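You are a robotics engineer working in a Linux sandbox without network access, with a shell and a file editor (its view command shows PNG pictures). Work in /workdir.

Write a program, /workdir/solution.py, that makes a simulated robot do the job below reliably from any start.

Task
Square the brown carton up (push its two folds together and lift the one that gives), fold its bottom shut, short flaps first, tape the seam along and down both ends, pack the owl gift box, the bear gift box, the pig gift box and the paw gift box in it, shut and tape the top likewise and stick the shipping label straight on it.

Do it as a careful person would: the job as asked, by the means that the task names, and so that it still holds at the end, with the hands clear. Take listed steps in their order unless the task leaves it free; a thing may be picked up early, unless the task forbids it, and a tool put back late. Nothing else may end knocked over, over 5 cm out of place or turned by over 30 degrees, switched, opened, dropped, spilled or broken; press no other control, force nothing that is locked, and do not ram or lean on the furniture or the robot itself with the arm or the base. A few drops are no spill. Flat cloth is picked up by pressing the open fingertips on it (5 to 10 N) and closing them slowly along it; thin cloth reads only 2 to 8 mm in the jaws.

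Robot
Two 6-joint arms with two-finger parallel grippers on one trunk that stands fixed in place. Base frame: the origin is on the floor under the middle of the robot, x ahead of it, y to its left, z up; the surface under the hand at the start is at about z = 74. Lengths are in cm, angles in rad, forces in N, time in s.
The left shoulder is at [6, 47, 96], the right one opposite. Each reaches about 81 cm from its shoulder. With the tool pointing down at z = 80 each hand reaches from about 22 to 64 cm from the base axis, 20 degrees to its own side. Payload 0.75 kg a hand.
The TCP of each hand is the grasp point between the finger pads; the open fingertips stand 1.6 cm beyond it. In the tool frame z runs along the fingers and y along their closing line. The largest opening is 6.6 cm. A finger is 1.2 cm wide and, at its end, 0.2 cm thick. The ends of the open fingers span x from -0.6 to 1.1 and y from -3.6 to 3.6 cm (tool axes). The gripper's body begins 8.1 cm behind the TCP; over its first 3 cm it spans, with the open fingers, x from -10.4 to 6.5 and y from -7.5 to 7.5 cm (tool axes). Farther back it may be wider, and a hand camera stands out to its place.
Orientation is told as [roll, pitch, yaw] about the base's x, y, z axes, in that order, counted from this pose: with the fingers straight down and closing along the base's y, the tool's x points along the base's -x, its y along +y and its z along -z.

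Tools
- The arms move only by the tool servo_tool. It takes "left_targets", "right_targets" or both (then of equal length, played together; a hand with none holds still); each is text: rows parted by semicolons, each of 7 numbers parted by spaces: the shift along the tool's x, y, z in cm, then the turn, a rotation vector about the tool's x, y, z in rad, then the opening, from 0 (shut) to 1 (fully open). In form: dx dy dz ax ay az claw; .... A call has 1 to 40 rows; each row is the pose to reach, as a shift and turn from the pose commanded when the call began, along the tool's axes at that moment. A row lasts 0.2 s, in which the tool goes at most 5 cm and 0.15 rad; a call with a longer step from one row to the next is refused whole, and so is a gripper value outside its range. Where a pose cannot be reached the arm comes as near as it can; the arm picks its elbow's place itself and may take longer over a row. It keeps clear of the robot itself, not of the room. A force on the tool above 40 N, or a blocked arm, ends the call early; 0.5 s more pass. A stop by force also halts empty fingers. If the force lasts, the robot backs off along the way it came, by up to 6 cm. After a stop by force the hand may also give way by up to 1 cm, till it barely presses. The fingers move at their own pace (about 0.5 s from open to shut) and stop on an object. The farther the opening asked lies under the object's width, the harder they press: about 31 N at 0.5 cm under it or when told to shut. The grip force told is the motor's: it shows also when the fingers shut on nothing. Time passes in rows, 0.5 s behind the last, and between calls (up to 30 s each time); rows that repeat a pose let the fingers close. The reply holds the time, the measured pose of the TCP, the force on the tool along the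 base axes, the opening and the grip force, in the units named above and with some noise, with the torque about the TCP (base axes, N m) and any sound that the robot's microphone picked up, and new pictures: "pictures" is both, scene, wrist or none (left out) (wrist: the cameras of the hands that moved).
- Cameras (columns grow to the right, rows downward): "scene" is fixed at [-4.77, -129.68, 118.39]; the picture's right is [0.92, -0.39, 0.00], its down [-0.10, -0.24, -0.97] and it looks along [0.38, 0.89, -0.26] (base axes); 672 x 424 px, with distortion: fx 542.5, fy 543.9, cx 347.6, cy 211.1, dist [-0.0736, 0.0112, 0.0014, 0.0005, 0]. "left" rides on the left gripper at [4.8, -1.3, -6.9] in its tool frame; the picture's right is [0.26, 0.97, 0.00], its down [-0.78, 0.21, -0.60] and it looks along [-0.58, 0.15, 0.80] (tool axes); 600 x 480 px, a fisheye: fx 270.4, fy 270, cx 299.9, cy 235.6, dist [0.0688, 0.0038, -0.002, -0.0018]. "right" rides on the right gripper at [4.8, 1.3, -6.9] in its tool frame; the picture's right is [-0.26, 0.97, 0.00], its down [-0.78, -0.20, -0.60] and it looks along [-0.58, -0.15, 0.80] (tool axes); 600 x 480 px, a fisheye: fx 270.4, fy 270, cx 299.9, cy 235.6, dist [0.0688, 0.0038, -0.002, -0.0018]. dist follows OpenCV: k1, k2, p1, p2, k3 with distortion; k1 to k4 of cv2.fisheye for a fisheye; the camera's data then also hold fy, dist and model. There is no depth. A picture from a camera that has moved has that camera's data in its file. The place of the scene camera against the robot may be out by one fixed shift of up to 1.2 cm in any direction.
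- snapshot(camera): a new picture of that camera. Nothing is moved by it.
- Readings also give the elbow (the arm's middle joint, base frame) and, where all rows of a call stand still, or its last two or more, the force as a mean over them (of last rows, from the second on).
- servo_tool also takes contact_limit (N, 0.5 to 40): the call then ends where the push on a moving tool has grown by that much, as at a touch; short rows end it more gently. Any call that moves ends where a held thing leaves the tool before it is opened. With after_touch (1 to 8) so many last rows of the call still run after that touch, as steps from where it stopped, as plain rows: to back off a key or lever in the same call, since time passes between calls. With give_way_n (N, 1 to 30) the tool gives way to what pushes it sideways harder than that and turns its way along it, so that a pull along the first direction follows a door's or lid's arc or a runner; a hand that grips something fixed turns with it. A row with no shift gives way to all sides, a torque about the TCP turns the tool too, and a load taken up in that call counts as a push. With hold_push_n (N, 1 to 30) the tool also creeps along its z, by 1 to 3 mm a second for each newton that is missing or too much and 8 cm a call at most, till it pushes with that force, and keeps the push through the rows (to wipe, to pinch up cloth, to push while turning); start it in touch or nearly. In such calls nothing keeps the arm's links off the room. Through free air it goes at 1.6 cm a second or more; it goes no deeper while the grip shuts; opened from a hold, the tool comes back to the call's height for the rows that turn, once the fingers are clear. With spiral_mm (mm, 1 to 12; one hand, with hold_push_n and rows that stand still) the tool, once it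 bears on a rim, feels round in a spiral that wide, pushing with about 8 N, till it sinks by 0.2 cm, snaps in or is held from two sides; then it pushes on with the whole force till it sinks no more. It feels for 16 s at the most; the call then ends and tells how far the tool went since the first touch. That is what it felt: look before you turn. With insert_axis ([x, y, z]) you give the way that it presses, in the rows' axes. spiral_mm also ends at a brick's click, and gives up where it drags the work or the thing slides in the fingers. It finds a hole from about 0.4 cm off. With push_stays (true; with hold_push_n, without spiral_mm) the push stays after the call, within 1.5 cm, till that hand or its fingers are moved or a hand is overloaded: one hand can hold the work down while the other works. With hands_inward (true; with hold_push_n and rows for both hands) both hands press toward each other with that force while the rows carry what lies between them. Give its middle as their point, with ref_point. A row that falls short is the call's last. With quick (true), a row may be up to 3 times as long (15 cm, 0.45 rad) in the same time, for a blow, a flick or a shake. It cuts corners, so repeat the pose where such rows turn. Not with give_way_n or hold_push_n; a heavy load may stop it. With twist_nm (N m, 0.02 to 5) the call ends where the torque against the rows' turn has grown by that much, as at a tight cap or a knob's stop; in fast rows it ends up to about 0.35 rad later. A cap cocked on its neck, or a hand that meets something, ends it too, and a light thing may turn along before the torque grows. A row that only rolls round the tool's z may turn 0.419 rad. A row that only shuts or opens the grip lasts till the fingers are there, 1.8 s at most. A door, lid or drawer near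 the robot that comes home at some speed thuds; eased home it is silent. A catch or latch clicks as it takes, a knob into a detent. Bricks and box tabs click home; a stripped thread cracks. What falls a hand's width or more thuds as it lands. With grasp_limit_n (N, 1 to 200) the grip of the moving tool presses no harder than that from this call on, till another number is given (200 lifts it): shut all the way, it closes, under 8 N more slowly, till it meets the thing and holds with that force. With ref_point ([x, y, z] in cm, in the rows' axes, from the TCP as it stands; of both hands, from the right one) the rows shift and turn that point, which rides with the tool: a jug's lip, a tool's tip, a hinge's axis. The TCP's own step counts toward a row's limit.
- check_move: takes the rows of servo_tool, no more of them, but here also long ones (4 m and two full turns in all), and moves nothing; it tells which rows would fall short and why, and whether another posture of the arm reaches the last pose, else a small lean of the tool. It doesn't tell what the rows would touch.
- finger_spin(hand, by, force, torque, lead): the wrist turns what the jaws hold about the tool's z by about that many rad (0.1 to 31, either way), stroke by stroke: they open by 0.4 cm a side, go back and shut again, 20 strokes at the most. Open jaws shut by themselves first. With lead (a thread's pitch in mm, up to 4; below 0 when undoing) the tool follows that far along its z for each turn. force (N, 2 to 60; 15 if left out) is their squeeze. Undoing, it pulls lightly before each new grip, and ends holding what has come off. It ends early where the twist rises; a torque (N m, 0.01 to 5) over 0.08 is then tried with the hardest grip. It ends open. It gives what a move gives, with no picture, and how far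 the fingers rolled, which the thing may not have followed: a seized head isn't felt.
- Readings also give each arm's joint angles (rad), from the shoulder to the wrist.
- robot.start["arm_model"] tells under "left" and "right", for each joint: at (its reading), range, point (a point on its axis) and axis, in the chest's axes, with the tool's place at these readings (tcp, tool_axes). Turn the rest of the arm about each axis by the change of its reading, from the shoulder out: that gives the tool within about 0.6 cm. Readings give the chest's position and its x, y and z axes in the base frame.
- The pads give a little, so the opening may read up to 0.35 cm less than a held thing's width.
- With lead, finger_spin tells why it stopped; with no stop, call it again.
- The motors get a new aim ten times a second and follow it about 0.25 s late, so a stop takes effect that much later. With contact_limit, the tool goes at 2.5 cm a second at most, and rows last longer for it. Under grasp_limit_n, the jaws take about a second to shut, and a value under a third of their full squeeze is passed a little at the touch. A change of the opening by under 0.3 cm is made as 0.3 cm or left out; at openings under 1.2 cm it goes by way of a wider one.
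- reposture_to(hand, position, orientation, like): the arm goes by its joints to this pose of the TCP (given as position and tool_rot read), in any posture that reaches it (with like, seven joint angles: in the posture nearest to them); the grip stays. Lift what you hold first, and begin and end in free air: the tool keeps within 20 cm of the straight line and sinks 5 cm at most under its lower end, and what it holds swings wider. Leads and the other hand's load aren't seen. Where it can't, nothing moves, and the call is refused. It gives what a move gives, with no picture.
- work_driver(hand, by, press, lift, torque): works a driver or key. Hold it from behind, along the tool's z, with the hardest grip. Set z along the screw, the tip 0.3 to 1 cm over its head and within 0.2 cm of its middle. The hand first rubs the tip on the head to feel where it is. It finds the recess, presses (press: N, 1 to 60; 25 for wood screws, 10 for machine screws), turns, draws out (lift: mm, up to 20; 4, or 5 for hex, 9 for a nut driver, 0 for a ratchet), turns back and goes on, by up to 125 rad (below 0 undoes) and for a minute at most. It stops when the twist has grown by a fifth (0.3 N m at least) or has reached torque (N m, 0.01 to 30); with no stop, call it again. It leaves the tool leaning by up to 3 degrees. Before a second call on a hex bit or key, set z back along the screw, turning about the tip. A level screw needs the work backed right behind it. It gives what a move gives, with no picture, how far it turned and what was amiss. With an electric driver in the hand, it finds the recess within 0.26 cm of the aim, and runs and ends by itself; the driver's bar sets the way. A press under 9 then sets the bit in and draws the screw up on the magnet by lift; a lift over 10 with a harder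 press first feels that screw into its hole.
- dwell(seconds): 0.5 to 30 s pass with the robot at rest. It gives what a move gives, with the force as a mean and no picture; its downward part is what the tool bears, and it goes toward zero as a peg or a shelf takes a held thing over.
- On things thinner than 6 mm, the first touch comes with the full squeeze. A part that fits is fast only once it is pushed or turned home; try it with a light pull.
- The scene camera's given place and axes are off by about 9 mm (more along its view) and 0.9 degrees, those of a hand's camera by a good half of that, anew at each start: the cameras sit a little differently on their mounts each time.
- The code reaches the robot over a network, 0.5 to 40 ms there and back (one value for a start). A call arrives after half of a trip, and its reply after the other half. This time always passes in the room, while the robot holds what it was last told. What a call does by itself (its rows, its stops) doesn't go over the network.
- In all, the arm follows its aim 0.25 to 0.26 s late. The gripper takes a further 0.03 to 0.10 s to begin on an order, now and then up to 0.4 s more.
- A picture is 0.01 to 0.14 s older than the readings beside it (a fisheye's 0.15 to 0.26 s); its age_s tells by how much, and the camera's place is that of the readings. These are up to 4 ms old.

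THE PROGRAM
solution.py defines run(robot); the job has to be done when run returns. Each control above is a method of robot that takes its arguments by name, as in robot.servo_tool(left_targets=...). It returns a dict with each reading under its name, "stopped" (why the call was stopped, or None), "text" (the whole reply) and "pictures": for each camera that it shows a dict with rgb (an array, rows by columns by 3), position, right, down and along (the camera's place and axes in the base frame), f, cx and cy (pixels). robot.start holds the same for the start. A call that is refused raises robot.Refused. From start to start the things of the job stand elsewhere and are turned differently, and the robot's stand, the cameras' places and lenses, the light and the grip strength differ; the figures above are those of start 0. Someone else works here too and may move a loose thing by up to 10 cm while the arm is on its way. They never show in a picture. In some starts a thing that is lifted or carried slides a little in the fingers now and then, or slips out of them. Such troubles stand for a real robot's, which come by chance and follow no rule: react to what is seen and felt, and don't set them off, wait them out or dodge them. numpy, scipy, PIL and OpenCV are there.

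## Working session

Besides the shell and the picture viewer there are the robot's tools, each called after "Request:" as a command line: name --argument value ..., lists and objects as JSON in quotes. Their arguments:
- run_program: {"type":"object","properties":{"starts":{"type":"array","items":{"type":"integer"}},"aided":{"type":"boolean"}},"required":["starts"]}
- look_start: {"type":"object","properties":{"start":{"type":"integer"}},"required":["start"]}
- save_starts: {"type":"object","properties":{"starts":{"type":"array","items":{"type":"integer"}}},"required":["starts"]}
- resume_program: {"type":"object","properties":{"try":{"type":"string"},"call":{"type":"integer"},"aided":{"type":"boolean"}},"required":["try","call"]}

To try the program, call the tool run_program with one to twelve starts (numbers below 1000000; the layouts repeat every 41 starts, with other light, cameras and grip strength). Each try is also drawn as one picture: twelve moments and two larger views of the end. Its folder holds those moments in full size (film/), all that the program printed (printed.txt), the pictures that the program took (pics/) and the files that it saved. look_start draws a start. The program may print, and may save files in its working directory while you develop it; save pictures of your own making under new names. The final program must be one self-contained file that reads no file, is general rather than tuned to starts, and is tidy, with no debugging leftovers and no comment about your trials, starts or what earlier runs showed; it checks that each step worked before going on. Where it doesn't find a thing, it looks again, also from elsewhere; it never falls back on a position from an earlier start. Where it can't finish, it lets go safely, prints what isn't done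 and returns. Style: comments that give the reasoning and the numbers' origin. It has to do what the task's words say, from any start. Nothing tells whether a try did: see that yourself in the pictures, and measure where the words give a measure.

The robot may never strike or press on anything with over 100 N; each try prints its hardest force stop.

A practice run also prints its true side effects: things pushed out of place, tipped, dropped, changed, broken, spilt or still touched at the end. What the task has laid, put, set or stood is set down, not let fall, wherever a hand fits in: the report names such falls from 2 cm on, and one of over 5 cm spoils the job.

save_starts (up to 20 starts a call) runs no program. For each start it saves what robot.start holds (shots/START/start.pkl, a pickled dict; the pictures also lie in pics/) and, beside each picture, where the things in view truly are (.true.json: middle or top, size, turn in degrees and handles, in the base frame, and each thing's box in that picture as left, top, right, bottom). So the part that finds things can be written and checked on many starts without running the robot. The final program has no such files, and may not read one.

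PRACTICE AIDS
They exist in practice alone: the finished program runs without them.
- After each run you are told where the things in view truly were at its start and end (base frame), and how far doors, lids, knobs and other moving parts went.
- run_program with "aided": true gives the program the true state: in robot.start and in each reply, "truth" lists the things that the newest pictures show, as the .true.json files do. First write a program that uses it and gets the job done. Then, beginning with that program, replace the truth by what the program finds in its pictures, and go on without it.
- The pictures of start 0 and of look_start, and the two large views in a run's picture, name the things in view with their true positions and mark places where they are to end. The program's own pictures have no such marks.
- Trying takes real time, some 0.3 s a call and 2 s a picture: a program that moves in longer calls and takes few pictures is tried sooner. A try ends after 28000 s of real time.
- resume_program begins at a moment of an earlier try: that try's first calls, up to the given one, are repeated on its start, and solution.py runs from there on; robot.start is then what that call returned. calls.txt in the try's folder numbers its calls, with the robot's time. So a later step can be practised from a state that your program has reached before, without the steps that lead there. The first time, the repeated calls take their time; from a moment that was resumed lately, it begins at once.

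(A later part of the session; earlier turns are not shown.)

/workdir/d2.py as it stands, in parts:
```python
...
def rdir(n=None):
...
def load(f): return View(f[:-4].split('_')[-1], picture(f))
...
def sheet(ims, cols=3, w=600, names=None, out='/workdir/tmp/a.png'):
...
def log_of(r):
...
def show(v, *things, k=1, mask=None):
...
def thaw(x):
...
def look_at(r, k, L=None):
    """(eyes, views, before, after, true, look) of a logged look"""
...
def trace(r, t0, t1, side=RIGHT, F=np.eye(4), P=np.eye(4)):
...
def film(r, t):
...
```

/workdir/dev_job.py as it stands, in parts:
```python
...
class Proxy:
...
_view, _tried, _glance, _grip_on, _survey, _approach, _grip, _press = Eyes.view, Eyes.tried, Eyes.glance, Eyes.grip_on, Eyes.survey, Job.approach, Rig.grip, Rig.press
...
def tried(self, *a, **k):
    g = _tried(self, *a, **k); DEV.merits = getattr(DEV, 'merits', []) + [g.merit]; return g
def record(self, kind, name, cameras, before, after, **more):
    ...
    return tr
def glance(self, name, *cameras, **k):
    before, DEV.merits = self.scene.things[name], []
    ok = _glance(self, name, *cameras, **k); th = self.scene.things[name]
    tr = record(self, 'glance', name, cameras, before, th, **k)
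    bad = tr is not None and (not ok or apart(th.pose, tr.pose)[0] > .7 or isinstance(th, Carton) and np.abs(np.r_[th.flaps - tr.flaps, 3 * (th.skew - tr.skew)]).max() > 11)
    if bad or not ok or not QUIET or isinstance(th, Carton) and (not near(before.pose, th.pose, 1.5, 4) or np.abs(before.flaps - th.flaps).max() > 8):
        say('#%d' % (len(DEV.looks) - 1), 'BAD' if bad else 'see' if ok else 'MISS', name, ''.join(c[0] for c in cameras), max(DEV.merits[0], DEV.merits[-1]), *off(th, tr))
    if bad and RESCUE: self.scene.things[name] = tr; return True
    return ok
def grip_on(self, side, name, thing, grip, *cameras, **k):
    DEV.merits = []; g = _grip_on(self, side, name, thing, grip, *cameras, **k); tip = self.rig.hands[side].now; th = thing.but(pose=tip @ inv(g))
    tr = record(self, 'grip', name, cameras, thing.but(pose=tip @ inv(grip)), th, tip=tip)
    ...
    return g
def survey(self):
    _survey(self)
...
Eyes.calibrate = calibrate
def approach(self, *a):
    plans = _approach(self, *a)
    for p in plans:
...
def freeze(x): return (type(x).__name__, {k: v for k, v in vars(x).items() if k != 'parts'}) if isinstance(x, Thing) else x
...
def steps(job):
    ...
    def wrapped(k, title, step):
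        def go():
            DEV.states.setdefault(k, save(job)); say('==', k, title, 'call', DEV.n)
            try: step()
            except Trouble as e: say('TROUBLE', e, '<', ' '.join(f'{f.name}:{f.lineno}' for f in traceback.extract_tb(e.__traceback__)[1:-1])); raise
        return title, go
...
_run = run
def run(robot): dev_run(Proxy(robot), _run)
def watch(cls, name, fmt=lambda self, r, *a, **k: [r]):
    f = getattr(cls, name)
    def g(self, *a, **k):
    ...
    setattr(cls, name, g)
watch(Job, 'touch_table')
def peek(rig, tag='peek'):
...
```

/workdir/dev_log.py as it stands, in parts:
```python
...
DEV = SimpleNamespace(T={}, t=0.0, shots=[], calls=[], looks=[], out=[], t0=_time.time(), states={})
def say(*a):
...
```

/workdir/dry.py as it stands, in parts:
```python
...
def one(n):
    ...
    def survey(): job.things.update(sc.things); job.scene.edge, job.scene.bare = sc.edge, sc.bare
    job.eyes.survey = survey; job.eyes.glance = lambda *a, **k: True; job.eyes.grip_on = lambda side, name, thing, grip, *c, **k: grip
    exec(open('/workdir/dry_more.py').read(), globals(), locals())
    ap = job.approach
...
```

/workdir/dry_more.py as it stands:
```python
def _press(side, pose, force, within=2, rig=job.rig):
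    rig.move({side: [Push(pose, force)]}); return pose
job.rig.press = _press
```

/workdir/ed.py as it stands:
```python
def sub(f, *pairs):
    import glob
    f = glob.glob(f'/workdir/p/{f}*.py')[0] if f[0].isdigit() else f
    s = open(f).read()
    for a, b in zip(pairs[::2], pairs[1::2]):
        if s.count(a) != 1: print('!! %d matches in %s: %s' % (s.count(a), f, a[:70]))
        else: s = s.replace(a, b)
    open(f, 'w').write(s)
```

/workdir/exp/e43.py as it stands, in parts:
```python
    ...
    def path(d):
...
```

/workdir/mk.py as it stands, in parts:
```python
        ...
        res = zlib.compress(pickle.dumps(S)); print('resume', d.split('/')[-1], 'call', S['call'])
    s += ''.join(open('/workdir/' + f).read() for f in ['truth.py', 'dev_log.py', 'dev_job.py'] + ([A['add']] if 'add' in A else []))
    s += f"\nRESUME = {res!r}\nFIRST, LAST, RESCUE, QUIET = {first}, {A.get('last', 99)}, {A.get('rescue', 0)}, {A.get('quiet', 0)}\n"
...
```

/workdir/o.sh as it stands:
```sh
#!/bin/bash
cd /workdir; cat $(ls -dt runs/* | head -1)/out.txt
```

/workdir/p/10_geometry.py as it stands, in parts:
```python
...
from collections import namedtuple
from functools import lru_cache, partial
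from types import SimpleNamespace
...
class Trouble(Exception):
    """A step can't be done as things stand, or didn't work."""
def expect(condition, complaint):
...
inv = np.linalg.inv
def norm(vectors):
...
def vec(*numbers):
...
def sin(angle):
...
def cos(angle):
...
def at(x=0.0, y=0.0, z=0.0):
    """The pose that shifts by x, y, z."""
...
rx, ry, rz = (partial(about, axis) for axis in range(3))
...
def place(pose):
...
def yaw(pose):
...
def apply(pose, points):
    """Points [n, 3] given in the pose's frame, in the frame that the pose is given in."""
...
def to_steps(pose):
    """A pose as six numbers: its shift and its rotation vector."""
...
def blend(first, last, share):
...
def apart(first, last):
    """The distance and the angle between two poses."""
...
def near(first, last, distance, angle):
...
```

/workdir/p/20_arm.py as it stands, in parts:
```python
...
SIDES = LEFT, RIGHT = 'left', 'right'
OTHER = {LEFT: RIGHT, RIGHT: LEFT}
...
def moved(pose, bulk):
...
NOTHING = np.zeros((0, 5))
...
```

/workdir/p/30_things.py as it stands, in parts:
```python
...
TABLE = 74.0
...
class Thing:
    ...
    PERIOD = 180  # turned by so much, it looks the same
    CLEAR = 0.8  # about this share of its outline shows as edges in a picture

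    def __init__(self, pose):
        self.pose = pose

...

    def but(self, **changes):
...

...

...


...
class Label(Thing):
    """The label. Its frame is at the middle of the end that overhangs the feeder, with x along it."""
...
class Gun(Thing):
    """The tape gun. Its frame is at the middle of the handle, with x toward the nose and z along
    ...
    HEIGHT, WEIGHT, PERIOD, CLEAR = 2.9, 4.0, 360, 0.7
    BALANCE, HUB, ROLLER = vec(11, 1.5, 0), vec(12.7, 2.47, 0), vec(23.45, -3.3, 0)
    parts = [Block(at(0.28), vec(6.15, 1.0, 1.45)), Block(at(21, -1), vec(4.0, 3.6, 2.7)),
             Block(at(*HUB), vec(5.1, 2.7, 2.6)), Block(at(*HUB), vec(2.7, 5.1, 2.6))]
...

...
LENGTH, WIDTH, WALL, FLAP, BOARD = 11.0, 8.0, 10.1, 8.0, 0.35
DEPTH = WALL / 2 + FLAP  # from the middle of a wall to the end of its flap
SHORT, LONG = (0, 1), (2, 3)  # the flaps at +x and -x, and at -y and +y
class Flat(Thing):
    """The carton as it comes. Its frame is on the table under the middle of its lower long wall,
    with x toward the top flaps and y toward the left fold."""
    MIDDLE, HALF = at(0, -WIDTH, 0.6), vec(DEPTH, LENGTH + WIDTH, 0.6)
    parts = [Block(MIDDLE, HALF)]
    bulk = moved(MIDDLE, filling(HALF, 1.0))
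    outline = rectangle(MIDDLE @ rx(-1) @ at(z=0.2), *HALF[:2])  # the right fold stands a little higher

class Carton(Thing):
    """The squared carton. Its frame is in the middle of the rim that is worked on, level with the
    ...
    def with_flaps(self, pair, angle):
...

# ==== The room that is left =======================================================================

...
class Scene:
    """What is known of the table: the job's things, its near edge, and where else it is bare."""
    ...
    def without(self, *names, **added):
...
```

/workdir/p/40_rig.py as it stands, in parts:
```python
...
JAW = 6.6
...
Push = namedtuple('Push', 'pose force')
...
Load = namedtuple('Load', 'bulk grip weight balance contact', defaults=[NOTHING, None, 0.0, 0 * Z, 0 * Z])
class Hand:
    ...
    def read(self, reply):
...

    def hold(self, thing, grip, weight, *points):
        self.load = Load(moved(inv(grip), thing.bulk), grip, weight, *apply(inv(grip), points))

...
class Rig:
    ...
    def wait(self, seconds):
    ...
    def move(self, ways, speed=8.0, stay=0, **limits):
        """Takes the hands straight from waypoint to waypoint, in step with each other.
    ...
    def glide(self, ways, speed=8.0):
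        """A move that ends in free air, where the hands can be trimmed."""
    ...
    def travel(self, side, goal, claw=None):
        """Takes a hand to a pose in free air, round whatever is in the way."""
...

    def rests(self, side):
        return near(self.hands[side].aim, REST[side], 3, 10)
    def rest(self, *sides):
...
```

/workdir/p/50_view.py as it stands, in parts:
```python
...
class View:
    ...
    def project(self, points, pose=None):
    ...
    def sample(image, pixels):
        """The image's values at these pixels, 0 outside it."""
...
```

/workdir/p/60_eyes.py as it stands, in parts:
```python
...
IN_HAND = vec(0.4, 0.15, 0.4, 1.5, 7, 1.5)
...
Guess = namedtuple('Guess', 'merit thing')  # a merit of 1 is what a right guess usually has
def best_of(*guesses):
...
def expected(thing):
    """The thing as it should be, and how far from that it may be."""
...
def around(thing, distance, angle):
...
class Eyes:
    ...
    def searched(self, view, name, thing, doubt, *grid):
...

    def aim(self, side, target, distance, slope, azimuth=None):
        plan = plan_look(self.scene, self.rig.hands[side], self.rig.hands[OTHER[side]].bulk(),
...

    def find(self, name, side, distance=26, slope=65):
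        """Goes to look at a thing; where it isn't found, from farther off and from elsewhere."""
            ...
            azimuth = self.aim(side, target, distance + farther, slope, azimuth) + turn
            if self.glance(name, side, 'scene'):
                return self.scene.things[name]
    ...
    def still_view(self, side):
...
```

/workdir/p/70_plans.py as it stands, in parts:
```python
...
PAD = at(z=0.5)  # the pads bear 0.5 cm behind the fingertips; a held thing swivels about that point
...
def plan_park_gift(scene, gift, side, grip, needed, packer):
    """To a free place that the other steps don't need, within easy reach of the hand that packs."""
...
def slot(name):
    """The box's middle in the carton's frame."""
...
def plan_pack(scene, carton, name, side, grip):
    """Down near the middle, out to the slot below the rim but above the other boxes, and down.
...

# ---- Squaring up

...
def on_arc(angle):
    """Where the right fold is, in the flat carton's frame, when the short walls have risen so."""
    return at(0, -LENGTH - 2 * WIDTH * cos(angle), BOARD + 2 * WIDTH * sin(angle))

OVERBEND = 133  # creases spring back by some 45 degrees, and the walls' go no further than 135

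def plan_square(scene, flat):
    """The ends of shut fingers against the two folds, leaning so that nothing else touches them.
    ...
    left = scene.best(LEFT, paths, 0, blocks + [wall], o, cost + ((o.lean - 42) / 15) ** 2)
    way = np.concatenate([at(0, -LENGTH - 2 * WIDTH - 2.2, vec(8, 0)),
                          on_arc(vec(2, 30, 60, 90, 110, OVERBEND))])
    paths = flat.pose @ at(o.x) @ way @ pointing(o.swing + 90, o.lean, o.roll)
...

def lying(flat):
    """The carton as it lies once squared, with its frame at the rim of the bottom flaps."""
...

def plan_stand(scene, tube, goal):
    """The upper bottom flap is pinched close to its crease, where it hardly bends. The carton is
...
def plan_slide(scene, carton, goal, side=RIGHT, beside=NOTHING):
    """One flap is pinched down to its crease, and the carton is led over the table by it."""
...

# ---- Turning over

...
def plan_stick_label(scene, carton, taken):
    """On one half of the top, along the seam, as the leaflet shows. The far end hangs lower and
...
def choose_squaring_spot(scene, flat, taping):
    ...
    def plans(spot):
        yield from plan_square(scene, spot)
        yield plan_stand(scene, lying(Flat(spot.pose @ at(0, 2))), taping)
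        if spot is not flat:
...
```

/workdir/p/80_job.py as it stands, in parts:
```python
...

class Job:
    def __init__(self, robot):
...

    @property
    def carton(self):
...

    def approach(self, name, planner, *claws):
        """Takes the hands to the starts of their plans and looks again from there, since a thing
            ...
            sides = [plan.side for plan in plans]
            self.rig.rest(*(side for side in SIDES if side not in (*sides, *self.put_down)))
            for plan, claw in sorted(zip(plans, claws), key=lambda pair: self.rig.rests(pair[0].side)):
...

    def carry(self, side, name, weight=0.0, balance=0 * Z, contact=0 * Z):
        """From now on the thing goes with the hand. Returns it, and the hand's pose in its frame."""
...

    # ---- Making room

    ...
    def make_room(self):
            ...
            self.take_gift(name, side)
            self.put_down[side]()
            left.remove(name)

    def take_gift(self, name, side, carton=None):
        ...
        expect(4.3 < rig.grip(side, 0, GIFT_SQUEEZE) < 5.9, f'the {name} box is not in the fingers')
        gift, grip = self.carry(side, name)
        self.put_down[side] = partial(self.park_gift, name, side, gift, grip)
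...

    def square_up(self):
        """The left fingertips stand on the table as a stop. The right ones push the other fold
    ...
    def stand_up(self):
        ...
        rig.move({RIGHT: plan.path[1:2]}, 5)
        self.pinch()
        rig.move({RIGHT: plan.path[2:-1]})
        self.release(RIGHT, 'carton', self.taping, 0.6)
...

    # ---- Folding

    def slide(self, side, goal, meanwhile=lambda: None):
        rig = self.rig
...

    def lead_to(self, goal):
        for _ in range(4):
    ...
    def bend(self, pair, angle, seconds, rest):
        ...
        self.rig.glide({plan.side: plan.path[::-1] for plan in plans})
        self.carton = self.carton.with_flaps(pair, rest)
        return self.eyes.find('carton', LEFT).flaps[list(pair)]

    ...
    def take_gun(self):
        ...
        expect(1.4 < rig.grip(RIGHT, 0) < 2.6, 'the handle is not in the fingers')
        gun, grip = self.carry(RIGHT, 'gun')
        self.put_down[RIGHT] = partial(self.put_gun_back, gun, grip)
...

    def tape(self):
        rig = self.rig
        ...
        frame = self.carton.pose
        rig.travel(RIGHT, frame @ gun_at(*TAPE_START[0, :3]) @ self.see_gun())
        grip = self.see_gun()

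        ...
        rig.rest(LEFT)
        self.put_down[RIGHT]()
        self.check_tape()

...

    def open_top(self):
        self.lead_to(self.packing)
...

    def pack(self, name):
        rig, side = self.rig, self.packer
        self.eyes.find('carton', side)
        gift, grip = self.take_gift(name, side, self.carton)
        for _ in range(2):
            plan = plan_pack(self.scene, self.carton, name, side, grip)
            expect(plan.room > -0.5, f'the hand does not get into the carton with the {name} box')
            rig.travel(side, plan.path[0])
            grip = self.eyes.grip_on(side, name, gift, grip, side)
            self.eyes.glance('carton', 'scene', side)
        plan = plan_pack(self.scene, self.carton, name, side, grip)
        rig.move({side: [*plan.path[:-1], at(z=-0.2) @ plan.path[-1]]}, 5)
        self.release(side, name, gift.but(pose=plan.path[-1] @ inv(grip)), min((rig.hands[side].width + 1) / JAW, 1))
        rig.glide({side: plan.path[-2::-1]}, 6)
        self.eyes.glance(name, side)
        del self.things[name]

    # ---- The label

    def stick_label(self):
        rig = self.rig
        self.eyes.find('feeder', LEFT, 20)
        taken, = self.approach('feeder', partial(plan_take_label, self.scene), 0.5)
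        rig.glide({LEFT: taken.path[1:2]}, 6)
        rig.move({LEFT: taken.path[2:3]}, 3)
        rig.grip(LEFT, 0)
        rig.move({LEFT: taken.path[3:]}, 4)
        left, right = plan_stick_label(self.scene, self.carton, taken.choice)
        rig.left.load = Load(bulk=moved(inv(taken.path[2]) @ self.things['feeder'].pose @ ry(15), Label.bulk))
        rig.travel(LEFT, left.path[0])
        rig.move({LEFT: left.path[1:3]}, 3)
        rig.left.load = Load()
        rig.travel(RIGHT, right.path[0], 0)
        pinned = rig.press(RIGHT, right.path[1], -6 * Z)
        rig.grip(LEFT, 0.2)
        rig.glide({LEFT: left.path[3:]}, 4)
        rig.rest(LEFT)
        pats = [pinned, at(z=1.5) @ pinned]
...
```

```bash
cd /workdir && rm -rf p_bak8 && cp -r p p_bak8 && cat > tmp/e.py <<'E'
from ed import sub
def between(f, a, b, new):
    import glob
    f = glob.glob(f'/workdir/p/{f}*.py')[0]; s = open(f).read(); i = s.index(a); j = s.index(b, i) if b else len(s)
    open(f, 'w').write(s[:i] + new + s[j:])
open('ed.py','a').write('''
def between(f, a, b, new):
    import glob
    f = glob.glob(f'/workdir/p/{f}*.py')[0]; s = open(f).read(); i = s.index(a); j = s.index(b, i + 1) if b else len(s)
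    open(f, 'w').write(s[:i] + new + s[j:])
''')
sub('10','from functools import','from contextlib import suppress\nfrom functools import')
sub('30',"""    CLEAR = 0.8  # about this share of its outline shows as edges in a picture
""","""    CLEAR = 0.8  # about this share of its outline shows as edges in a picture
    WEIGHT, BALANCE, CONTACT = 0.0, 0 * Z, 0 * Z  # where a held thing is heavy, or pushed with
""","""    BALANCE, HUB, ROLLER = vec(11, 1.5, 0), vec(12.7, 2.47, 0), vec(23.45, -3.3, 0)
""","""    BALANCE, HUB = vec(11, 1.5, 0), vec(12.7, 2.47, 0)
    CONTACT = ROLLER = vec(23.45, -3.3, 0)
""","""# ==== The room that is left""",'''def raised(flat, angle):
    """The carton as it lies once its short walls have risen so, with its frame at the bottom rim."""
    middle = at(-WALL / 2, -WIDTH * cos(angle), BOARD + WIDTH * sin(angle))
    return Carton(flat.pose @ middle @ rz(-90) @ rx(90), skew=angle - 90)


def flattened(carton):
    """The reverse: how a lying carton would lie if flat, and how far its short walls have risen."""
    if isinstance(carton, Flat):
        return carton, Flat.ANGLE
    angle = 90 + carton.skew
    pose = carton.pose @ inv(raised(Flat(at()), angle).pose)
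    return Flat(at(*place(pose)[:2], TABLE) @ rz(yaw(pose))), angle


# ==== The room that is left''',"""    MIDDLE, HALF = at(0, -WIDTH, 0.6), vec(DEPTH, LENGTH + WIDTH, 0.6)
""","""    MIDDLE, HALF = at(0, -WIDTH, 0.6), vec(DEPTH, LENGTH + WIDTH, 0.6)
    ANGLE = 2  # the short walls' slope, by which the right fold stands 0.55 cm off the table
""","rx(-1) @ at(z=0.2), *HALF[:2])  # the right fold stands a little higher","rx(-1) @ at(z=0.2), *HALF[:2])")
between('70','def lying(flat)','def plan_stand','')
sub('70','lying(Flat(spot.pose @ at(0, 2)))','raised(Flat(spot.pose @ at(0, 2)), 90)',
'''    """Where the right fold is, in the flat carton's frame, when the short walls have risen so."""
    return at(0, -LENGTH - 2 * WIDTH * cos(angle), BOARD + 2 * WIDTH * sin(angle))''','''    """Where the right fingertips belong, in the flat carton's frame, when the short walls have
    risen so: just under the fold, since they would slip over it from higher up."""
    return at(0, -LENGTH - 2 * WIDTH * cos(angle), 2 * WIDTH * sin(angle) - 0.3)''',
'def plan_square(scene, flat):','def plan_square(scene, flat, risen=Flat.ANGLE):',
'''    way = np.concatenate([at(0, -LENGTH - 2 * WIDTH - 2.2, vec(8, 0)),
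                          on_arc(vec(2, 30, 60, 90, 110, OVERBEND))])''','''    way = np.concatenate([at(0, -LENGTH - 2 * WIDTH - 2.2, vec(8, 0)), at(0, -2.2) @ on_arc(vec(risen)),
                          on_arc(np.linspace(risen, OVERBEND, 6))])''')
sub('40',"""    def hold(self, thing, grip, weight, *points):
        self.load = Load(moved(inv(grip), thing.bulk), grip, weight, *apply(inv(grip), points))""",
"""    def hold(self, thing, grip):
        self.load = Load(moved(inv(grip), thing.bulk), grip, thing.WEIGHT,
                         *apply(inv(grip), [thing.BALANCE, thing.CONTACT]))""",
"""    def rests(self, side):""",'''    def back_off(self, side):
        """Out of whatever a hand was doing: back along its fingers, and up."""
        hand = self.hands[side]
        if hand.now[2, 3] < TABLE + 28:
            back = hand.now @ at(z=-5)
            self.move({side: [hand.now, back, at(z=8) @ back]}, 5)

    def rests(self, side):''')
between('60','    def glance(','    def aim(','''    def glance(self, name, *cameras, or_else=()):
        """Finds a thing anew from where the cameras are, also if someone has moved it. `or_else`
        are other shapes that it may have, such as the one it had before a step."""
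        guises = [expected(thing) for thing in (self.scene.things[name], *or_else)]
        self.rig.wait(0.5)  # pictures are up to 0.3 s old
        views = [self.view(camera) for camera in cameras]
        guess = best_of(*(self.tried(views, name, *guise) for guise in guises))
        for thing, doubt in guises:
            if guess.merit < 0.9:
                thing = self.searched(views[0], name, thing, doubt, *around(thing, 16, 40)).thing
                guess = best_of(guess, self.tried(views, name, thing, doubt))
        if guess.merit > 0.7:
            self.scene.things[name] = guess.thing
        return guess.merit > 0.7

''')
sub('60','def find(self, name, side, distance=26, slope=65):','def find(self, name, side, distance=26, slope=65, or_else=()):',
"if self.glance(name, side, 'scene'):","if self.glance(name, side, 'scene', or_else=or_else):")
between('60','    def grip_on(','    def survey(','''    def grip_on(self, side, name, thing, *cameras):
        """Sees how a thing sits in the fingers. Returns the hand's pose in the thing's frame."""
        self.rig.wait(0.5)
        hand, views = self.rig.hands[side], [self.view(camera) for camera in cameras]
        pads, guess = hand.now @ inv(PAD), Guess(0.6, thing.but(pose=hand.now @ inv(hand.load.grip)))
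        for swivel in (0, -12, 12, -24, 24, -36, 36):
            if guess.merit < 0.85:
                held = thing.but(pose=pads @ ry(swivel) @ PAD @ inv(hand.load.grip))
                guess = best_of(guess, self.tried(views, name, held, IN_HAND, pads))
        hand.hold(thing, inv(guess.thing.pose) @ hand.now)
        return hand.load.grip

    def sees_tape(self, side, end):
        """Whether tape runs from 3 cm down that end to past the middle of the seam. It makes the
        board's blue 0.4 to 0.6 weaker than it is 5.5 cm to either side."""
        pose = self.scene.things['carton'].pose
        self.rig.rest(OTHER[side])
        self.aim(side, place(pose @ at(8 * end)), 24, 45, yaw(pose) + 90 + 90 * end)
        self.glance('carton', side, 'scene')
        line = vec(*((LENGTH + BOARD, 0, z) for z in (-3, -1.5)), *((x, 0, 0) for x in range(10, -3, -3)))
        points = line * (end, 1, 1) + np.outer((-1, 1, -5.5, 5.5), Y)[:, None]
        view = self.view(side)
        pixels = view.project(apply(self.scene.things['carton'].pose, points))
        blue, clear = view.sample(view.colour[..., 1], pixels), view.sample(view.clear, pixels).min(0) > 0.9
        return clear.sum() > 3 and (blue[:2].mean(0) < blue[2:].mean(0) - 0.2)[clear].all()

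''')
between('80','class Job:','    @property','''# What a hand holds, how wide the fingers stand on it, and how it is put down safely.
Held = namedtuple('Held', 'name thing width put_down')


class Job:
    def __init__(self, robot):
        self.scene = Scene()
        self.things, self.rig = self.scene.things, Rig(robot, self.scene)
        self.eyes = Eyes(self.rig)
        self.squaring = self.taping = self.packing = self.packer = self.needed = self.gun_home = None
        self.held = {}

''')
sub('80','def approach(self, name, planner, *claws):','def approach(self, name, planner, *claws, alone=True):',
"self.rig.rest(*(side for side in SIDES if side not in (*sides, *self.put_down)))","self.rig.rest(*(side for side in SIDES if alone and side not in sides))")
between('80','    def carry(','    # ---- Making room','''    def carry(self, side, name, put_down):
        hand, thing = self.rig.hands[side], self.things.pop(name)
        hand.hold(thing, inv(thing.pose) @ hand.now)
        self.held[side] = Held(name, thing, hand.width, partial(put_down, side))

    def see_load(self, side, *cameras):
        name, thing, width, _ = self.held[side]
        grip = self.eyes.grip_on(side, name, thing, side, *cameras)
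        expect(self.rig.hands[side].width > width / 2, f'the {name} has slipped out')
        return grip

    def release(self, side, claw, thing=None):
        hand, held = self.rig.hands[side], self.held.pop(side)
        self.things[held.name] = thing or held.thing.but(pose=hand.now @ inv(hand.load.grip))
        hand.load = Load()
        self.rig.grip(side, claw)

    def lower(self, side):
        """Sets the load down on the table under the hand."""
        hand = self.rig.hands[side]
        bulk = moved(hand.now, hand.load.bulk)
        self.rig.move({side: [at(z=TABLE - (bulk[:, 2] - 0.6 * bulk[:, 3]).min()) @ hand.now]}, 5)
        self.release(side, 0.6)
        self.rig.back_off(side)

''')
sub('80',"            self.put_down[side]()\n            left.remove(name)","            self.park_gift(side)\n            left.remove(name)")
between('80',"        gift, grip = self.carry(side, name)",'    # ---- Squaring up','''        self.carry(side, name, self.park_gift)
        rig.move({side: [at(z=8) @ hand.aim]})

    def park_gift(self, side):
        rig, gift = self.rig, self.held[side].thing
        plan = plan_park_gift(self.scene.without(later=self.packing), gift, side, rig.hands[side].load.grip,
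                              self.needed, self.packer)
        spot = plan.path[-1] @ inv(rig.hands[side].load.grip)
        rig.travel(side, plan.path[0])
        grip = self.see_load(side)
        rig.move({side: at(z=vec(2, -0.2)) @ spot @ grip}, 5)
        self.release(side, 1.0, gift.but(pose=spot))
        rig.glide({side: [spot @ grip @ at(z=-8)]})

''')
between('80','    def square_up(','    # ---- Folding','''    def raise_walls(self):
        """The left fingertips stand on the table as a stop. The right ones push the other fold
        toward them and lift it, then lead it round, pressing toward its crease to stay on it."""
        rig = self.rig
        left, right = self.approach('carton', lambda carton: plan_square(self.scene, *flattened(carton)), 0, 0)
        flat, risen = flattened(self.carton)
        turn = flat.pose[:3, :3]
        stop = at(z=self.touch_table(LEFT, left.path[1])) @ left.path[2]
        beside, fold = at(z=self.touch_table(RIGHT, right.path[1])) @ right.path[2:4]
        rig.glide({RIGHT: [at(z=1) @ beside, beside]}, 4)
        rig.move({LEFT: [stop, Push(stop, -8 * Z)], RIGHT: [fold]}, 3)

        def pushes(angle, more=0):
            squeeze = np.interp(angle, (10, 30, 80, 110, OVERBEND), (14, 9, 8, 8, 3)) + more
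            spoke = vec(0, cos(angle), -sin(angle))
            diagonal = 2 * WIDTH * spoke + 2 * LENGTH * Y
            force = squeeze * diagonal / norm(diagonal) + np.interp(angle, (10, 80), (0, 8)) * spoke
            return (Push(stop, turn @ (0, -0.5 * squeeze, -8)),
                    Push(at(*turn @ place(on_arc(angle) - on_arc(risen))) @ fold, turn @ force))

        def squeeze_along(angles, more=0):
            """Tells how far apart the folds are then."""
            rig.move(dict(zip(SIDES, zip(*(pushes(angle, more) for angle in np.maximum(angles, risen))))), 3)
            expect(rig.right.miss @ turn @ Y < 2, 'the fingertips slipped off the fold')
            return apart(rig.left.now, rig.right.now)[0]

        # At 30 degrees the folds are 1.3 cm nearer to each other, unless the carton only tilts.
        span = squeeze_along([risen])
        if squeeze_along((7, 14, 22, 30)) > span - 0.6 and risen < 10:
            expect(squeeze_along([30], 14) < span - 0.6, 'the carton does not open')
        squeeze_along(range(40, 81, 10))
        self.carton = raised(Flat(flat.pose @ at(0, 1)), 90)
        rig.move({LEFT: [stop, *left.path[3:]]})
        rig.move({RIGHT: [pushes(angle)[1] for angle in np.linspace(90, OVERBEND, 5)]}, 4)
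        rig.wait(15)
        rig.move({RIGHT: [Push(pose, force * share) for share, (_, (pose, force)) in
                          zip((0.6, 0.4, 0.3, 0.2, 0), map(pushes, (125, 115, 105, 95, 85)))]}, 3)
        rig.glide({RIGHT: [at(*turn @ (0, -4, 4)) @ rig.right.aim]})

    def see_walls(self):
        """How far the short walls have risen."""
        flat, _ = flattened(self.carton)
        shapes = [flat, *(raised(flat, angle) for angle in (20, 40, 60, 80))]
        flat, risen = flattened(self.eyes.find('carton', RIGHT, 30, 60, shapes))
        if risen < 10:
            self.carton = flat
        return risen

    def square_up(self):
        for enough in (83, 83, 78, 78):  # folding the flaps draws the last few degrees straight
            if self.see_walls() > enough:
                return
            if isinstance(self.carton, Flat):
                self.drag()
            self.raise_walls()
        raise Trouble('the carton does not stay square')

    def stand_up(self):
        rig = self.rig
        plan, = self.approach('carton', lambda tube: plan_stand(self.scene, tube, self.taping), 0.9)
        rig.move({RIGHT: plan.path[1:2]}, 5)
        self.pinch(RIGHT)
        rig.move({RIGHT: plan.path[2:-1]})
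        self.release(RIGHT, 0.6, self.taping)
        rig.glide({RIGHT: plan.path[-1:]})

    def pinch(self, side):
        if not 0.1 < self.rig.grip(side, 0) < 0.7:
            self.rig.grip(side, 0.6)
            raise Trouble('the flap is not in the fingers')
        self.carry(side, 'carton', self.lower)

''')
between('80','    def slide(','    def lead_to(','''    def slide(self, side, goal, leaving=None):
        """`leaving` is the way out for the other hand, if that is still at the carton."""
        rig, beside = self.rig, self.rig.hands[OTHER[side]].bulk() if leaving else NOTHING
        plan, = self.approach('carton', lambda carton: plan_slide(self.scene, carton, goal, side, beside),
                              0.6, alone=not leaving)
        rig.move({side: plan.path[1:2]}, 6)
        self.pinch(side)
        if leaving:
            rig.glide(leaving)
        rig.move({side: plan.path[2:-1]}, 6)
        self.release(side, 0.6)
        rig.glide({side: plan.path[-1:]})

''')
sub('80',"""        self.carton = self.carton.with_flaps(pair, rest)
        return self.eyes.find('carton', LEFT).flaps[list(pair)]""","""        before, self.carton = self.carton, self.carton.with_flaps(pair, rest)
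        shapes = [before, *(before.with_flaps([flap], rest) for flap in pair), before.with_flaps(pair, 0.7 * rest)]
        return self.eyes.find('carton', LEFT, or_else=shapes).flaps[list(pair)]""")
between('80',"        gun, grip = self.carry(RIGHT, 'gun')",'    def tape(','''        self.gun_home = self.gun_home or self.things['gun']
        self.carry(RIGHT, 'gun', partial(self.put_gun_back, inv(self.things['gun'].pose) @ rig.right.now))
        rig.move({RIGHT: [at(z=16) @ rig.right.aim]})
        rig.wait(2)

    def put_gun_back(self, first_grip, side):
        """Nose first; then the handle is lowered, and swivels back in the fingers."""
        def way(grip):
            share, nose = np.linspace(1, 0, 7), at(24.3, 0, -Gun.HEIGHT)
            swivel = max(to_steps(first_grip @ inv(grip))[4], 0)
            return self.gun_home.pose @ nose @ ry(share * swivel) @ inv(nose) @ blend(first_grip, grip, share)

        rig, hand = self.rig, self.rig.hands[side]
        rig.travel(side, at(z=8) @ way(hand.load.grip)[0])
        rig.move({side: way(self.see_load(side, 'scene'))}, 6)
        self.release(side, 0.8, self.gun_home)
        self.gun_home = None
        rig.glide({side: [at(z=13) @ hand.aim]})

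''')
sub('80',"@ self.see_gun())\n        grip = self.see_gun()","@ self.see_load(RIGHT, 'scene'))\n        grip = self.see_load(RIGHT, 'scene')")
between('80',"        self.put_down[RIGHT]()\n",'    # ---- Turning over','''        self.held[RIGHT].put_down()
        expect(self.eyes.sees_tape(RIGHT, -1) and self.eyes.sees_tape(LEFT, 1), 'the tape has not stuck all along')

''')
between('80',"        self.pinch()\n        rig.move({RIGHT: right.path[2:3], LEFT",'    def open_top','''        self.pinch(RIGHT)
        rig.move({RIGHT: right.path[2:3], LEFT: [pinned, left.path[0]]})
        rig.rest(LEFT)
        rig.move({RIGHT: right.path[3:-2]})
        self.release(RIGHT, 0.45, self.packing.with_flaps(SHORT + LONG, 0))
        # The inner finger is wedged between two flaps by now, and would take the carton along.
        self.slide(LEFT, self.packing, leaving={RIGHT: right.path[-2:]})

''')
between('80','    def pack(',"        rig.travel(RIGHT, right.path[0], 0)",'''    def pack(self, name):
        rig, side, hand = self.rig, self.packer, self.rig.hands[self.packer]
        self.lead_to(self.packing)
        self.take_gift(name, side, self.carton)
        for _ in range(2):
            rig.travel(side, plan_pack(self.scene, self.carton, name, side, hand.load.grip).path[0])
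            self.see_load(side)
            self.eyes.glance('carton', 'scene', side)
        plan = plan_pack(self.scene, self.carton, name, side, hand.load.grip)
        expect(plan.room > -0.5, f'the hand does not get into the carton with the {name} box')
        rig.move({side: [*plan.path[:-1], at(z=-0.2) @ plan.path[-1]]}, 5)
        goal = self.carton.pose @ at(*slot(name)) @ rz(plan.choice.turn)
        self.release(side, min((hand.width + 1) / JAW, 1), self.held[side].thing.but(pose=goal))
        rig.glide({side: plan.path[-2::-1]}, 6)
        if not self.eyes.glance(name, side):
            self.eyes.find(name, side, 24, 85)
        expect(near(self.things[name].pose, goal, 1.5, 20), f'the {name} box is not in its place')
        del self.things[name]

    # ---- The label

    def stick_label(self):
        rig = self.rig
        self.eyes.find('feeder', LEFT, 20)
        taken, = self.approach('feeder', partial(plan_take_label, self.scene), 0.5)
        rig.glide({LEFT: taken.path[1:2]}, 6)
        rig.move({LEFT: taken.path[2:3]}, 3)
        expect(0.015 < rig.grip(LEFT, 0) < 0.2, 'the label is not in the fingers')
        rig.move({LEFT: taken.path[3:]}, 4)
        left, right = plan_stick_label(self.scene, self.carton, taken.choice)
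        rig.left.load = Load(bulk=moved(inv(taken.path[2]) @ self.things['feeder'].pose @ ry(15), Label.bulk))
        self.eyes.still_view(LEFT)
        rig.travel(LEFT, left.path[0])
        self.eyes.glance('carton', 'scene', LEFT)
        rig.move({LEFT: left.path[1:3]}, 3)
        rig.left.load = Load()
''')
between('80','\n\ndef run(robot)',None,'''
    def let_go(self):
        """Takes the hands out of a step that went wrong, and puts down what they hold."""
        rig = self.rig
        rig.wait(1.5)
        for side in (RIGHT, LEFT):
            if side in self.held and rig.hands[side].width < self.held[side].width / 2:
                self.release(side, 1.0)
            if side not in self.held or self.held[side].name != 'carton':
                with suppress(*self.troubles):
                    rig.back_off(side)
        for held in list(self.held.values()):
            held.put_down()

    def attempt(self, title, step):
        for _ in range(3):
            try:
                step()
                return True
            except self.troubles as trouble:
                print(f'Could not {title}: {trouble}')
            with suppress(*self.troubles):
                self.let_go()
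            if self.held:
                break
        return False


def run(robot):
    job = Job(robot)
    steps = job.steps()
    while steps and job.attempt(*steps[0]):
        del steps[0]
    if not job.held:
        job.attempt('take the hands away', partial(job.rig.rest, *SIDES))
    print('Not done: ' + '; '.join(title for title, _ in steps) if steps else 'Done.')
''')
sub('80',"        self.held = {}\n","        self.held, self.troubles = {}, (Trouble, robot.Refused)\n")
s=open('dev_job.py').read()
s=s.replace("def grip_on(self, side, name, thing, grip, *cameras, **k):\n    DEV.merits = []; g = _grip_on(self, side, name, thing, grip, *cameras, **k)","def grip_on(self, side, name, thing, *cameras, **k):\n    grip = self.rig.hands[side].load.grip; DEV.merits = []; g = _grip_on(self, side, name, thing, *cameras, **k)")
s=s.replace("before, th, **k)","before, th, or_else=[freeze(x) for x in k.get('or_else', ())])").replace("def approach(self, *a):\n    plans = _approach(self, *a)","def approach(self, *a, **k):\n    plans = _approach(self, *a, **k)")
s=s.replace("max(DEV.merits[0], DEV.merits[-1])","max([m for m, t in zip(DEV.merits, DEV.tried) if t is th] or DEV.merits[:1])").replace("DEV.merits = getattr(DEV, 'merits', []) + [g.merit]; return g","DEV.merits = getattr(DEV, 'merits', []) + [g.merit]; DEV.tried = (getattr(DEV, 'tried', []) + [g.thing])[-len(DEV.merits):]; return g")
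s+='''watch(Eyes, 'sees_tape', lambda self, r, *a: None if r else [r, a])
_let_go = Job.let_go
def let_go(self):
    try: _let_go(self)
    except Exception as e: say('LET GO', repr(e), '<', ' '.join(f'{f.name}:{f.lineno}' for f in traceback.extract_tb(e.__traceback__)[1:-1])); raise
Job.let_go = let_go
'''
s=s.replace("watch(Job, 'touch_table')","watch(Job, 'touch_table', lambda self, r, *a: [r] if abs(r) > .4 else None)").replace("except Trouble as e: say('TROUBLE'","except job.troubles as e: say('TROUBLE'")
s=s.replace("say('==', k, title, 'call', DEV.n)","say('==', k, title)")
open('dev_job.py','w').write(s)
s=open('dry.py').read().replace("lambda side, name, thing, grip, *c, **k: grip","lambda side, *c, **k: job.rig.hands[side].load.grip; job.eyes.sees_tape = job.eyes.still_view = lambda *a: True")
open('dry.py','w').write(s)
open('dry_more.py','a').write('''
def _expect(c, why, e=globals().setdefault('expect0', expect)): e(c or any(w in why for w in ('slipped off', 'does not open', 'label is not in')), why)
globals()['expect'] = _expect
''')
E
PYTHONPATH=. python3 tmp/e.py && export OMP_NUM_THREADS=1 OPENBLAS_NUM_THREADS=1 && python3 dry.py "[0,1]" && python3 mk.py from=075:3 quiet=1
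```

```text
0 left 1014s cpu 26: 
1 left 961s cpu 19: 
resume 075_start0 call 136
```

Request:
resume_program --try "075_start0" --call 136 --aided true

```text
start 0: the program ran to its end; ended at 451 s after 104 calls; force stops 0; side effects: none; picture: runs/076_start0/film.png
truly, at the start (base frame, cm): owl gift box middle [43.1, 8.4, 76.1], turned -102.0 degrees; brown carton inside top [37.0, -23.0, 82.3], turned -90.0 degrees; bear gift box middle [34.1, 15.7, 75.6], turned -117.0 degrees; pig gift box middle [29.8, 4.2, 75.7], turned 160.0 degrees; paw gift box middle [34.9, -8.5, 75.4], turned 88.0 degrees; shipping label middle [53.5, 1.5, 81.5], turned -90.0 degrees; brown carton back wall middle [41.5, -39.0, 75.1], turned to 178.0 degrees (shut 90.0, open 0.0); brown carton right wall middle [41.5, -42.0, 74.5], turned to 2.0 degrees (shut 90.0, open 0.0); brown carton back bottom flap middle [32.4, -39.0, 75.1], turned to 0.0 degrees (shut 90.0, open 0.0); brown carton back top flap middle [50.6, -39.0, 75.1], turned to 0.0 degrees (shut 90.0, open 0.0); brown carton right bottom flap middle [32.8, -42.0, 74.5], turned to -0.0 degrees (shut 90.0, open 0.0); brown carton right top flap middle [50.2, -42.0, 74.5], turned to -0.0 degrees (shut 90.0, open 0.0); brown carton front bottom flap middle [32.4, -23.0, 74.2], turned to 0.0 degrees (shut 90.0, open 0.0); brown carton left wall middle [41.5, -20.0, 74.8], turned to 2.0 degrees (shut 90.0, open 0.0); brown carton front top flap middle [50.6, -23.0, 74.2], turned to 0.0 degrees (shut 90.0, open 0.0); brown carton left bottom flap middle [32.8, -20.0, 74.8], turned to 0.0 degrees (shut 90.0, open 0.0)
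truly, at the end (base frame, cm): brown carton middle [35.9, -22.3, 74.2], turned -92.0 degrees; owl gift box middle [54.2, 22.1, 76.1], turned -101.0 degrees; brown carton inside top [31.4, -22.2, 82.3], turned -92.0 degrees; bear gift box middle [48.1, 32.0, 75.6], turned -160.0 degrees; pig gift box middle [40.3, 29.9, 75.7], turned 120.0 degrees; paw gift box middle [58.2, 36.5, 75.4], turned 90.0 degrees; shipping label middle [53.5, 1.5, 81.5], turned -90.0 degrees; little owl middle [31.5, 41.0, 75.9], turned -90.0 degrees; brown carton back bottom flap middle [26.2, -38.0, 75.1], turned to 0.4 degrees (shut 90.0, open 0.0); brown carton back wall middle [35.3, -38.3, 75.1], turned to 178.0 degrees (shut 90.0, open 0.0); brown carton right bottom flap middle [26.5, -41.0, 74.5], turned to -0.0 degrees (shut 90.0, open 0.0); picket fence middle [39.5, 42.5, 75.9], turned -90.0 degrees; brown carton right wall middle [35.2, -41.3, 74.5], turned to 2.0 degrees (shut 90.0, open 0.0); brown carton back top flap middle [44.4, -38.6, 75.1], turned to 0.4 degrees (shut 90.0, open 0.0); brown carton right top flap middle [43.9, -41.6, 74.5], turned to -0.1 degrees (shut 90.0, open 0.0); picket fence middle [47.0, 41.0, 75.9], turned -90.0 degrees
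truly, parts that move: brown carton back wall turns from 90 (shut) to 0 (open) degrees: 178 at the start, 178 to 178 on the way, 178 at the end; brown carton right wall turns from 90 (shut) to 0 (open) degrees: 2 at the start, 2 to 2 on the way, 2 at the end; brown carton back bottom flap turns from 90 (shut) to 0 (open) degrees: 0 at the start, 0 to 0.4 on the way, 0.4 at the end; brown carton back top flap turns from 90 (shut) to 0 (open) degrees: 0 at the start, 0 to 0.4 on the way, 0.4 at the end; brown carton right bottom flap turns from 90 (shut) to 0 (open) degrees: -0 at the start, -0.1 to -0 on the way, -0 at the end; brown carton right top flap turns from 90 (shut) to 0 (open) degrees: -0 at the start, -0.1 to 0.2 on the way, -0.1 at the end; brown carton front bottom flap turns from 90 (shut) to 0 (open) degrees: 0 at the start, 0 to 0.4 on the way, 0.2 at the end; brown carton left wall turns from 90 (shut) to 0 (open) degrees: 2 at the start, 2 to 2 on the way, 2 at the end
Could not square the carton up: stopped in row 10 (right hand): the arm was blocked; the commanded pose is now the measured one
Could not square the carton up: stopped in row 9 (right hand): the arm was blocked; the commanded pose is now the measured one
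Could not square the carton up: stopped in row 9 (right hand): the arm was blocked; the commanded pose is now the measured one
Not done: square the carton up; stand it up; fold the short bottom flaps; fold the long bottom flaps; tape the bottom; turn it over; open its top; pack the owl gift box; pack the pig gift box; pack the paw gift box; pack the bear gift box; fold the short top flaps; fold the long top flaps; tape the top; stick the label on
```

```bash
cd /workdir && ./o.sh
```

```text
  248 == 3 square the carton up
  281 #3 BAD carton lrs 1.11 err [ 0.9  0.   0.1 -2.1]
  301 STOP stopped in row 10 (right hand): the arm was blocked; the commanded pose is now the measured one
  301 TROUBLE stopped in row 10 (right hand): the arm was blocked; the commanded pose is now the measured one < square_up:2014 raise_walls:1989 squeeze_along:1982 move:740 send:708
  310 == 3 square the carton up
  367 STOP stopped in row 9 (right hand): the arm was blocked; the commanded pose is now the measured one
  367 TROUBLE stopped in row 9 (right hand): the arm was blocked; the commanded pose is now the measured one < square_up:2014 raise_walls:1989 squeeze_along:1982 move:740 send:708
  376 == 3 square the carton up
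  412 #11 BAD carton lrs 1.11 err [ 0.8 -0.1  0.1 -1. ]
  432 STOP stopped in row 9 (right hand): the arm was blocked; the commanded pose is now the measured one
  432 TROUBLE stopped in row 9 (right hand): the arm was blocked; the commanded pose is now the measured one < square_up:2014 raise_walls:1989 squeeze_along:1982 move:740 send:708
  451 real 342 s, 77 calls, 27 pictures
```

```bash
cd /workdir && export OMP_NUM_THREADS=1 OPENBLAS_NUM_THREADS=1 && cat > tmp/t.py <<'E'
exec(open('/workdir/d2.py').read())
r=76
L=log_of(r); l=L['looks'][3]; F=thaw(l['true']).pose; print(place(F),yaw(F))
trace(r,289,303,RIGHT,F); print(); trace(r,294,303,LEFT,F)
print([ (rep['t'],rep['right_joint angles']) for rep,h in L['calls'] if 296<rep['t']<303])
L=log_of(66); l=[l for l in L['looks'] if l['t']<252][-1];F=thaw(l['true']).pose
trace(66,258,275,RIGHT,F)
E,V,b,a,t,l=look_at(76,3)
print(os.listdir(rdir(76)+'/film'))
sheet([show(v,a,t)[::-1,::-1] if v.camera in SIDES else show(v,a,t) for v in V]+[film(76,301)],2,700)
E
python3 tmp/t.py
```

```text
[ 35.5  -26.14  74.  ] 0.7604281872509873
290.0 aim [ -0.1 -29.2   0.2] miss [-0.2  0.1  0.1] 1° F [0. 0. 0.] felt [ 3. -1. -1.] 
292.5 aim [ -0.1 -27.    0.2] miss [ 0.2 -0.1  0.1] 0° F [0. 0. 0.] felt [-1.  2.  2.] 
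295.1 aim [ -0.1 -27.    0.2] miss [-0.   0.4  0.5] 2° F [ 1. 14. -0.] felt [ 0. 20.  2.] 
298.6 aim [  0.  -24.8   7.7] miss [-0.3 -0.8  0.4] 0° F [ 0. 11. -3.] felt [-1. 20. -3.] 
301.0 aim [  0.  -24.8   7.7] miss [-0.6 -0.4  0.8] 1° F [ 1. 24. -6.] felt [ 1. -2. -1.] 
303.0 aim [ -0.6 -25.2   8.4] miss [-0. -0. -0.] 0° F [0. 0. 0.] felt [ 2. -0. -0.] 

295.1 aim [ 1.3 11.3  0.1] miss [ 0.5  0.2 -0. ] 1° F [-0. -7. -8.] felt [  1. -16. -15.] 
298.6 aim [ 1.3 11.3  0.1] miss [ 0.6  0.3 -0. ] 0° F [-0. -5. -8.] felt [  2. -14. -16.] 
301.0 aim [ 1.3 11.3  0.1] miss [0.6 0.5 0. ] 1° F [ -0. -12.  -8.] felt [ 2. -4. -4.] 
303.0 aim [ 2.  11.8  0.1] miss [0. 0. 0.] 0° F [0. 0. 0.] felt [ 1. -2. -2.] 
[(298.6, [-0.572, 0.223, 0.0, 2.286, 0.78, 0.953, -0.78]), (301.0, [-0.572, 0.209, 0.0, 2.293, 0.773, 0.972, -0.78])]
258.6 aim [ -0.1 -28.6   0.9] miss [ 0.1  0.  -0.1] 1° F [0. 0. 0.] felt [ 1. -1. -2.] 
261.3 aim [ -0.1 -27.1   0.9] miss [ 0.2 -0.2 -0.1] 0° F [0. 0. 0.] felt [-2.  3.  2.] 
263.9 aim [ -0.1 -27.1   0.9] miss [-0.   0.3  0.6] 2° F [ 0. 14. -0.] felt [ 0. 19.  0.] 
267.5 aim [ -0.  -25.    8.4] miss [-0.3  0.5  0.3] 2° F [ 0. 11. -3.] felt [-2. 13. -4.] 
272.0 aim [  0.2 -13.9  16.1] miss [-0.4  0.8  0. ] 1° F [  0.   8. -12.] felt [-5.  4. -9.] 
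['11_451s.png', '02_50s.png', '04_102s.png', '03_75s.png', '05_164s.png', '09_336s.png', '00_0s.png', '08_299s.png', '01_25s.png', '10_391s.png', '06_208s.png', '07_253s.png']
```

View /workdir/tmp/a.png

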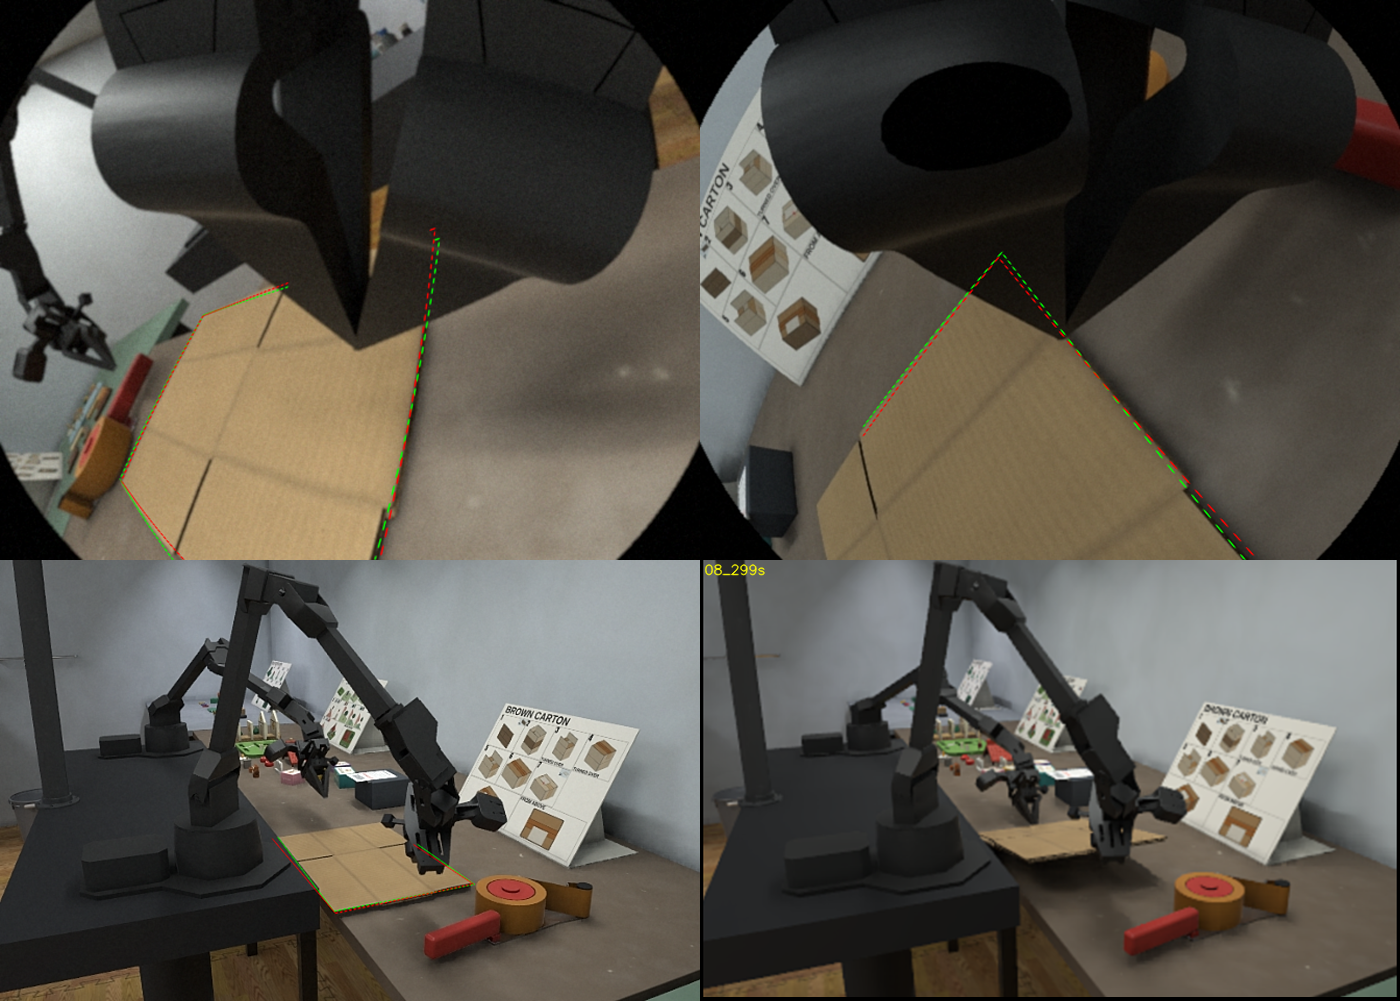

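```bash
cd /workdir && cat > tmp/e.py <<'E'
from ed import *
sub('70','''    """Where the right fingertips belong, in the flat carton's frame, when the short walls have
    risen so: just under the fold, since they would slip over it from higher up."""
    return at(0, -LENGTH - 2 * WIDTH * cos(angle), 2 * WIDTH * sin(angle) - 0.3)''','''    """Where the right fold is, in the flat carton's frame, when the short walls have risen so."""
    return at(0, -LENGTH - 2 * WIDTH * cos(angle), BOARD / 2 + 2 * WIDTH * sin(angle))''')
sub('80',"""toward its crease to stay on it.\"\"\"""","""toward its crease to stay on it.

        The push opens the carton only if it meets the edge of the upper layer, which is 0.35 cm
        thick. The way in which a try fails tells whether the next must be higher or lower.
        \"\"\"""","at(z=self.touch_table(RIGHT, right.path[1])) @","at(z=self.touch_table(RIGHT, right.path[1]) + self.higher) @",
"        self.held, self.troubles","        self.higher = 0.0\n        self.held, self.troubles")
between('80',"            expect(rig.right.miss @ turn @ Y < 2","        squeeze_along(range(40",'''            if rig.right.miss @ turn @ Y > 2:
                self.higher -= 0.17
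                raise Trouble('the fingertips slipped over the fold')
            return apart(rig.left.now, rig.right.now)[0]

        # At 30 degrees the folds are 1.3 cm nearer to each other, unless the carton only tilts.
        shut = squeeze_along([risen]) - 0.6
        if squeeze_along((7, 14, 22, 30)) > shut and risen < 10 and squeeze_along([30], 7) > shut:
            squeeze_along((22, 14, 7, risen), -3)
            self.higher += 0.17
            raise Trouble('the carton does not open')
''')
E
PYTHONPATH=. python3 tmp/e.py && python3 mk.py from=075:3 quiet=1
```

```text
resume 075_start0 call 136
```

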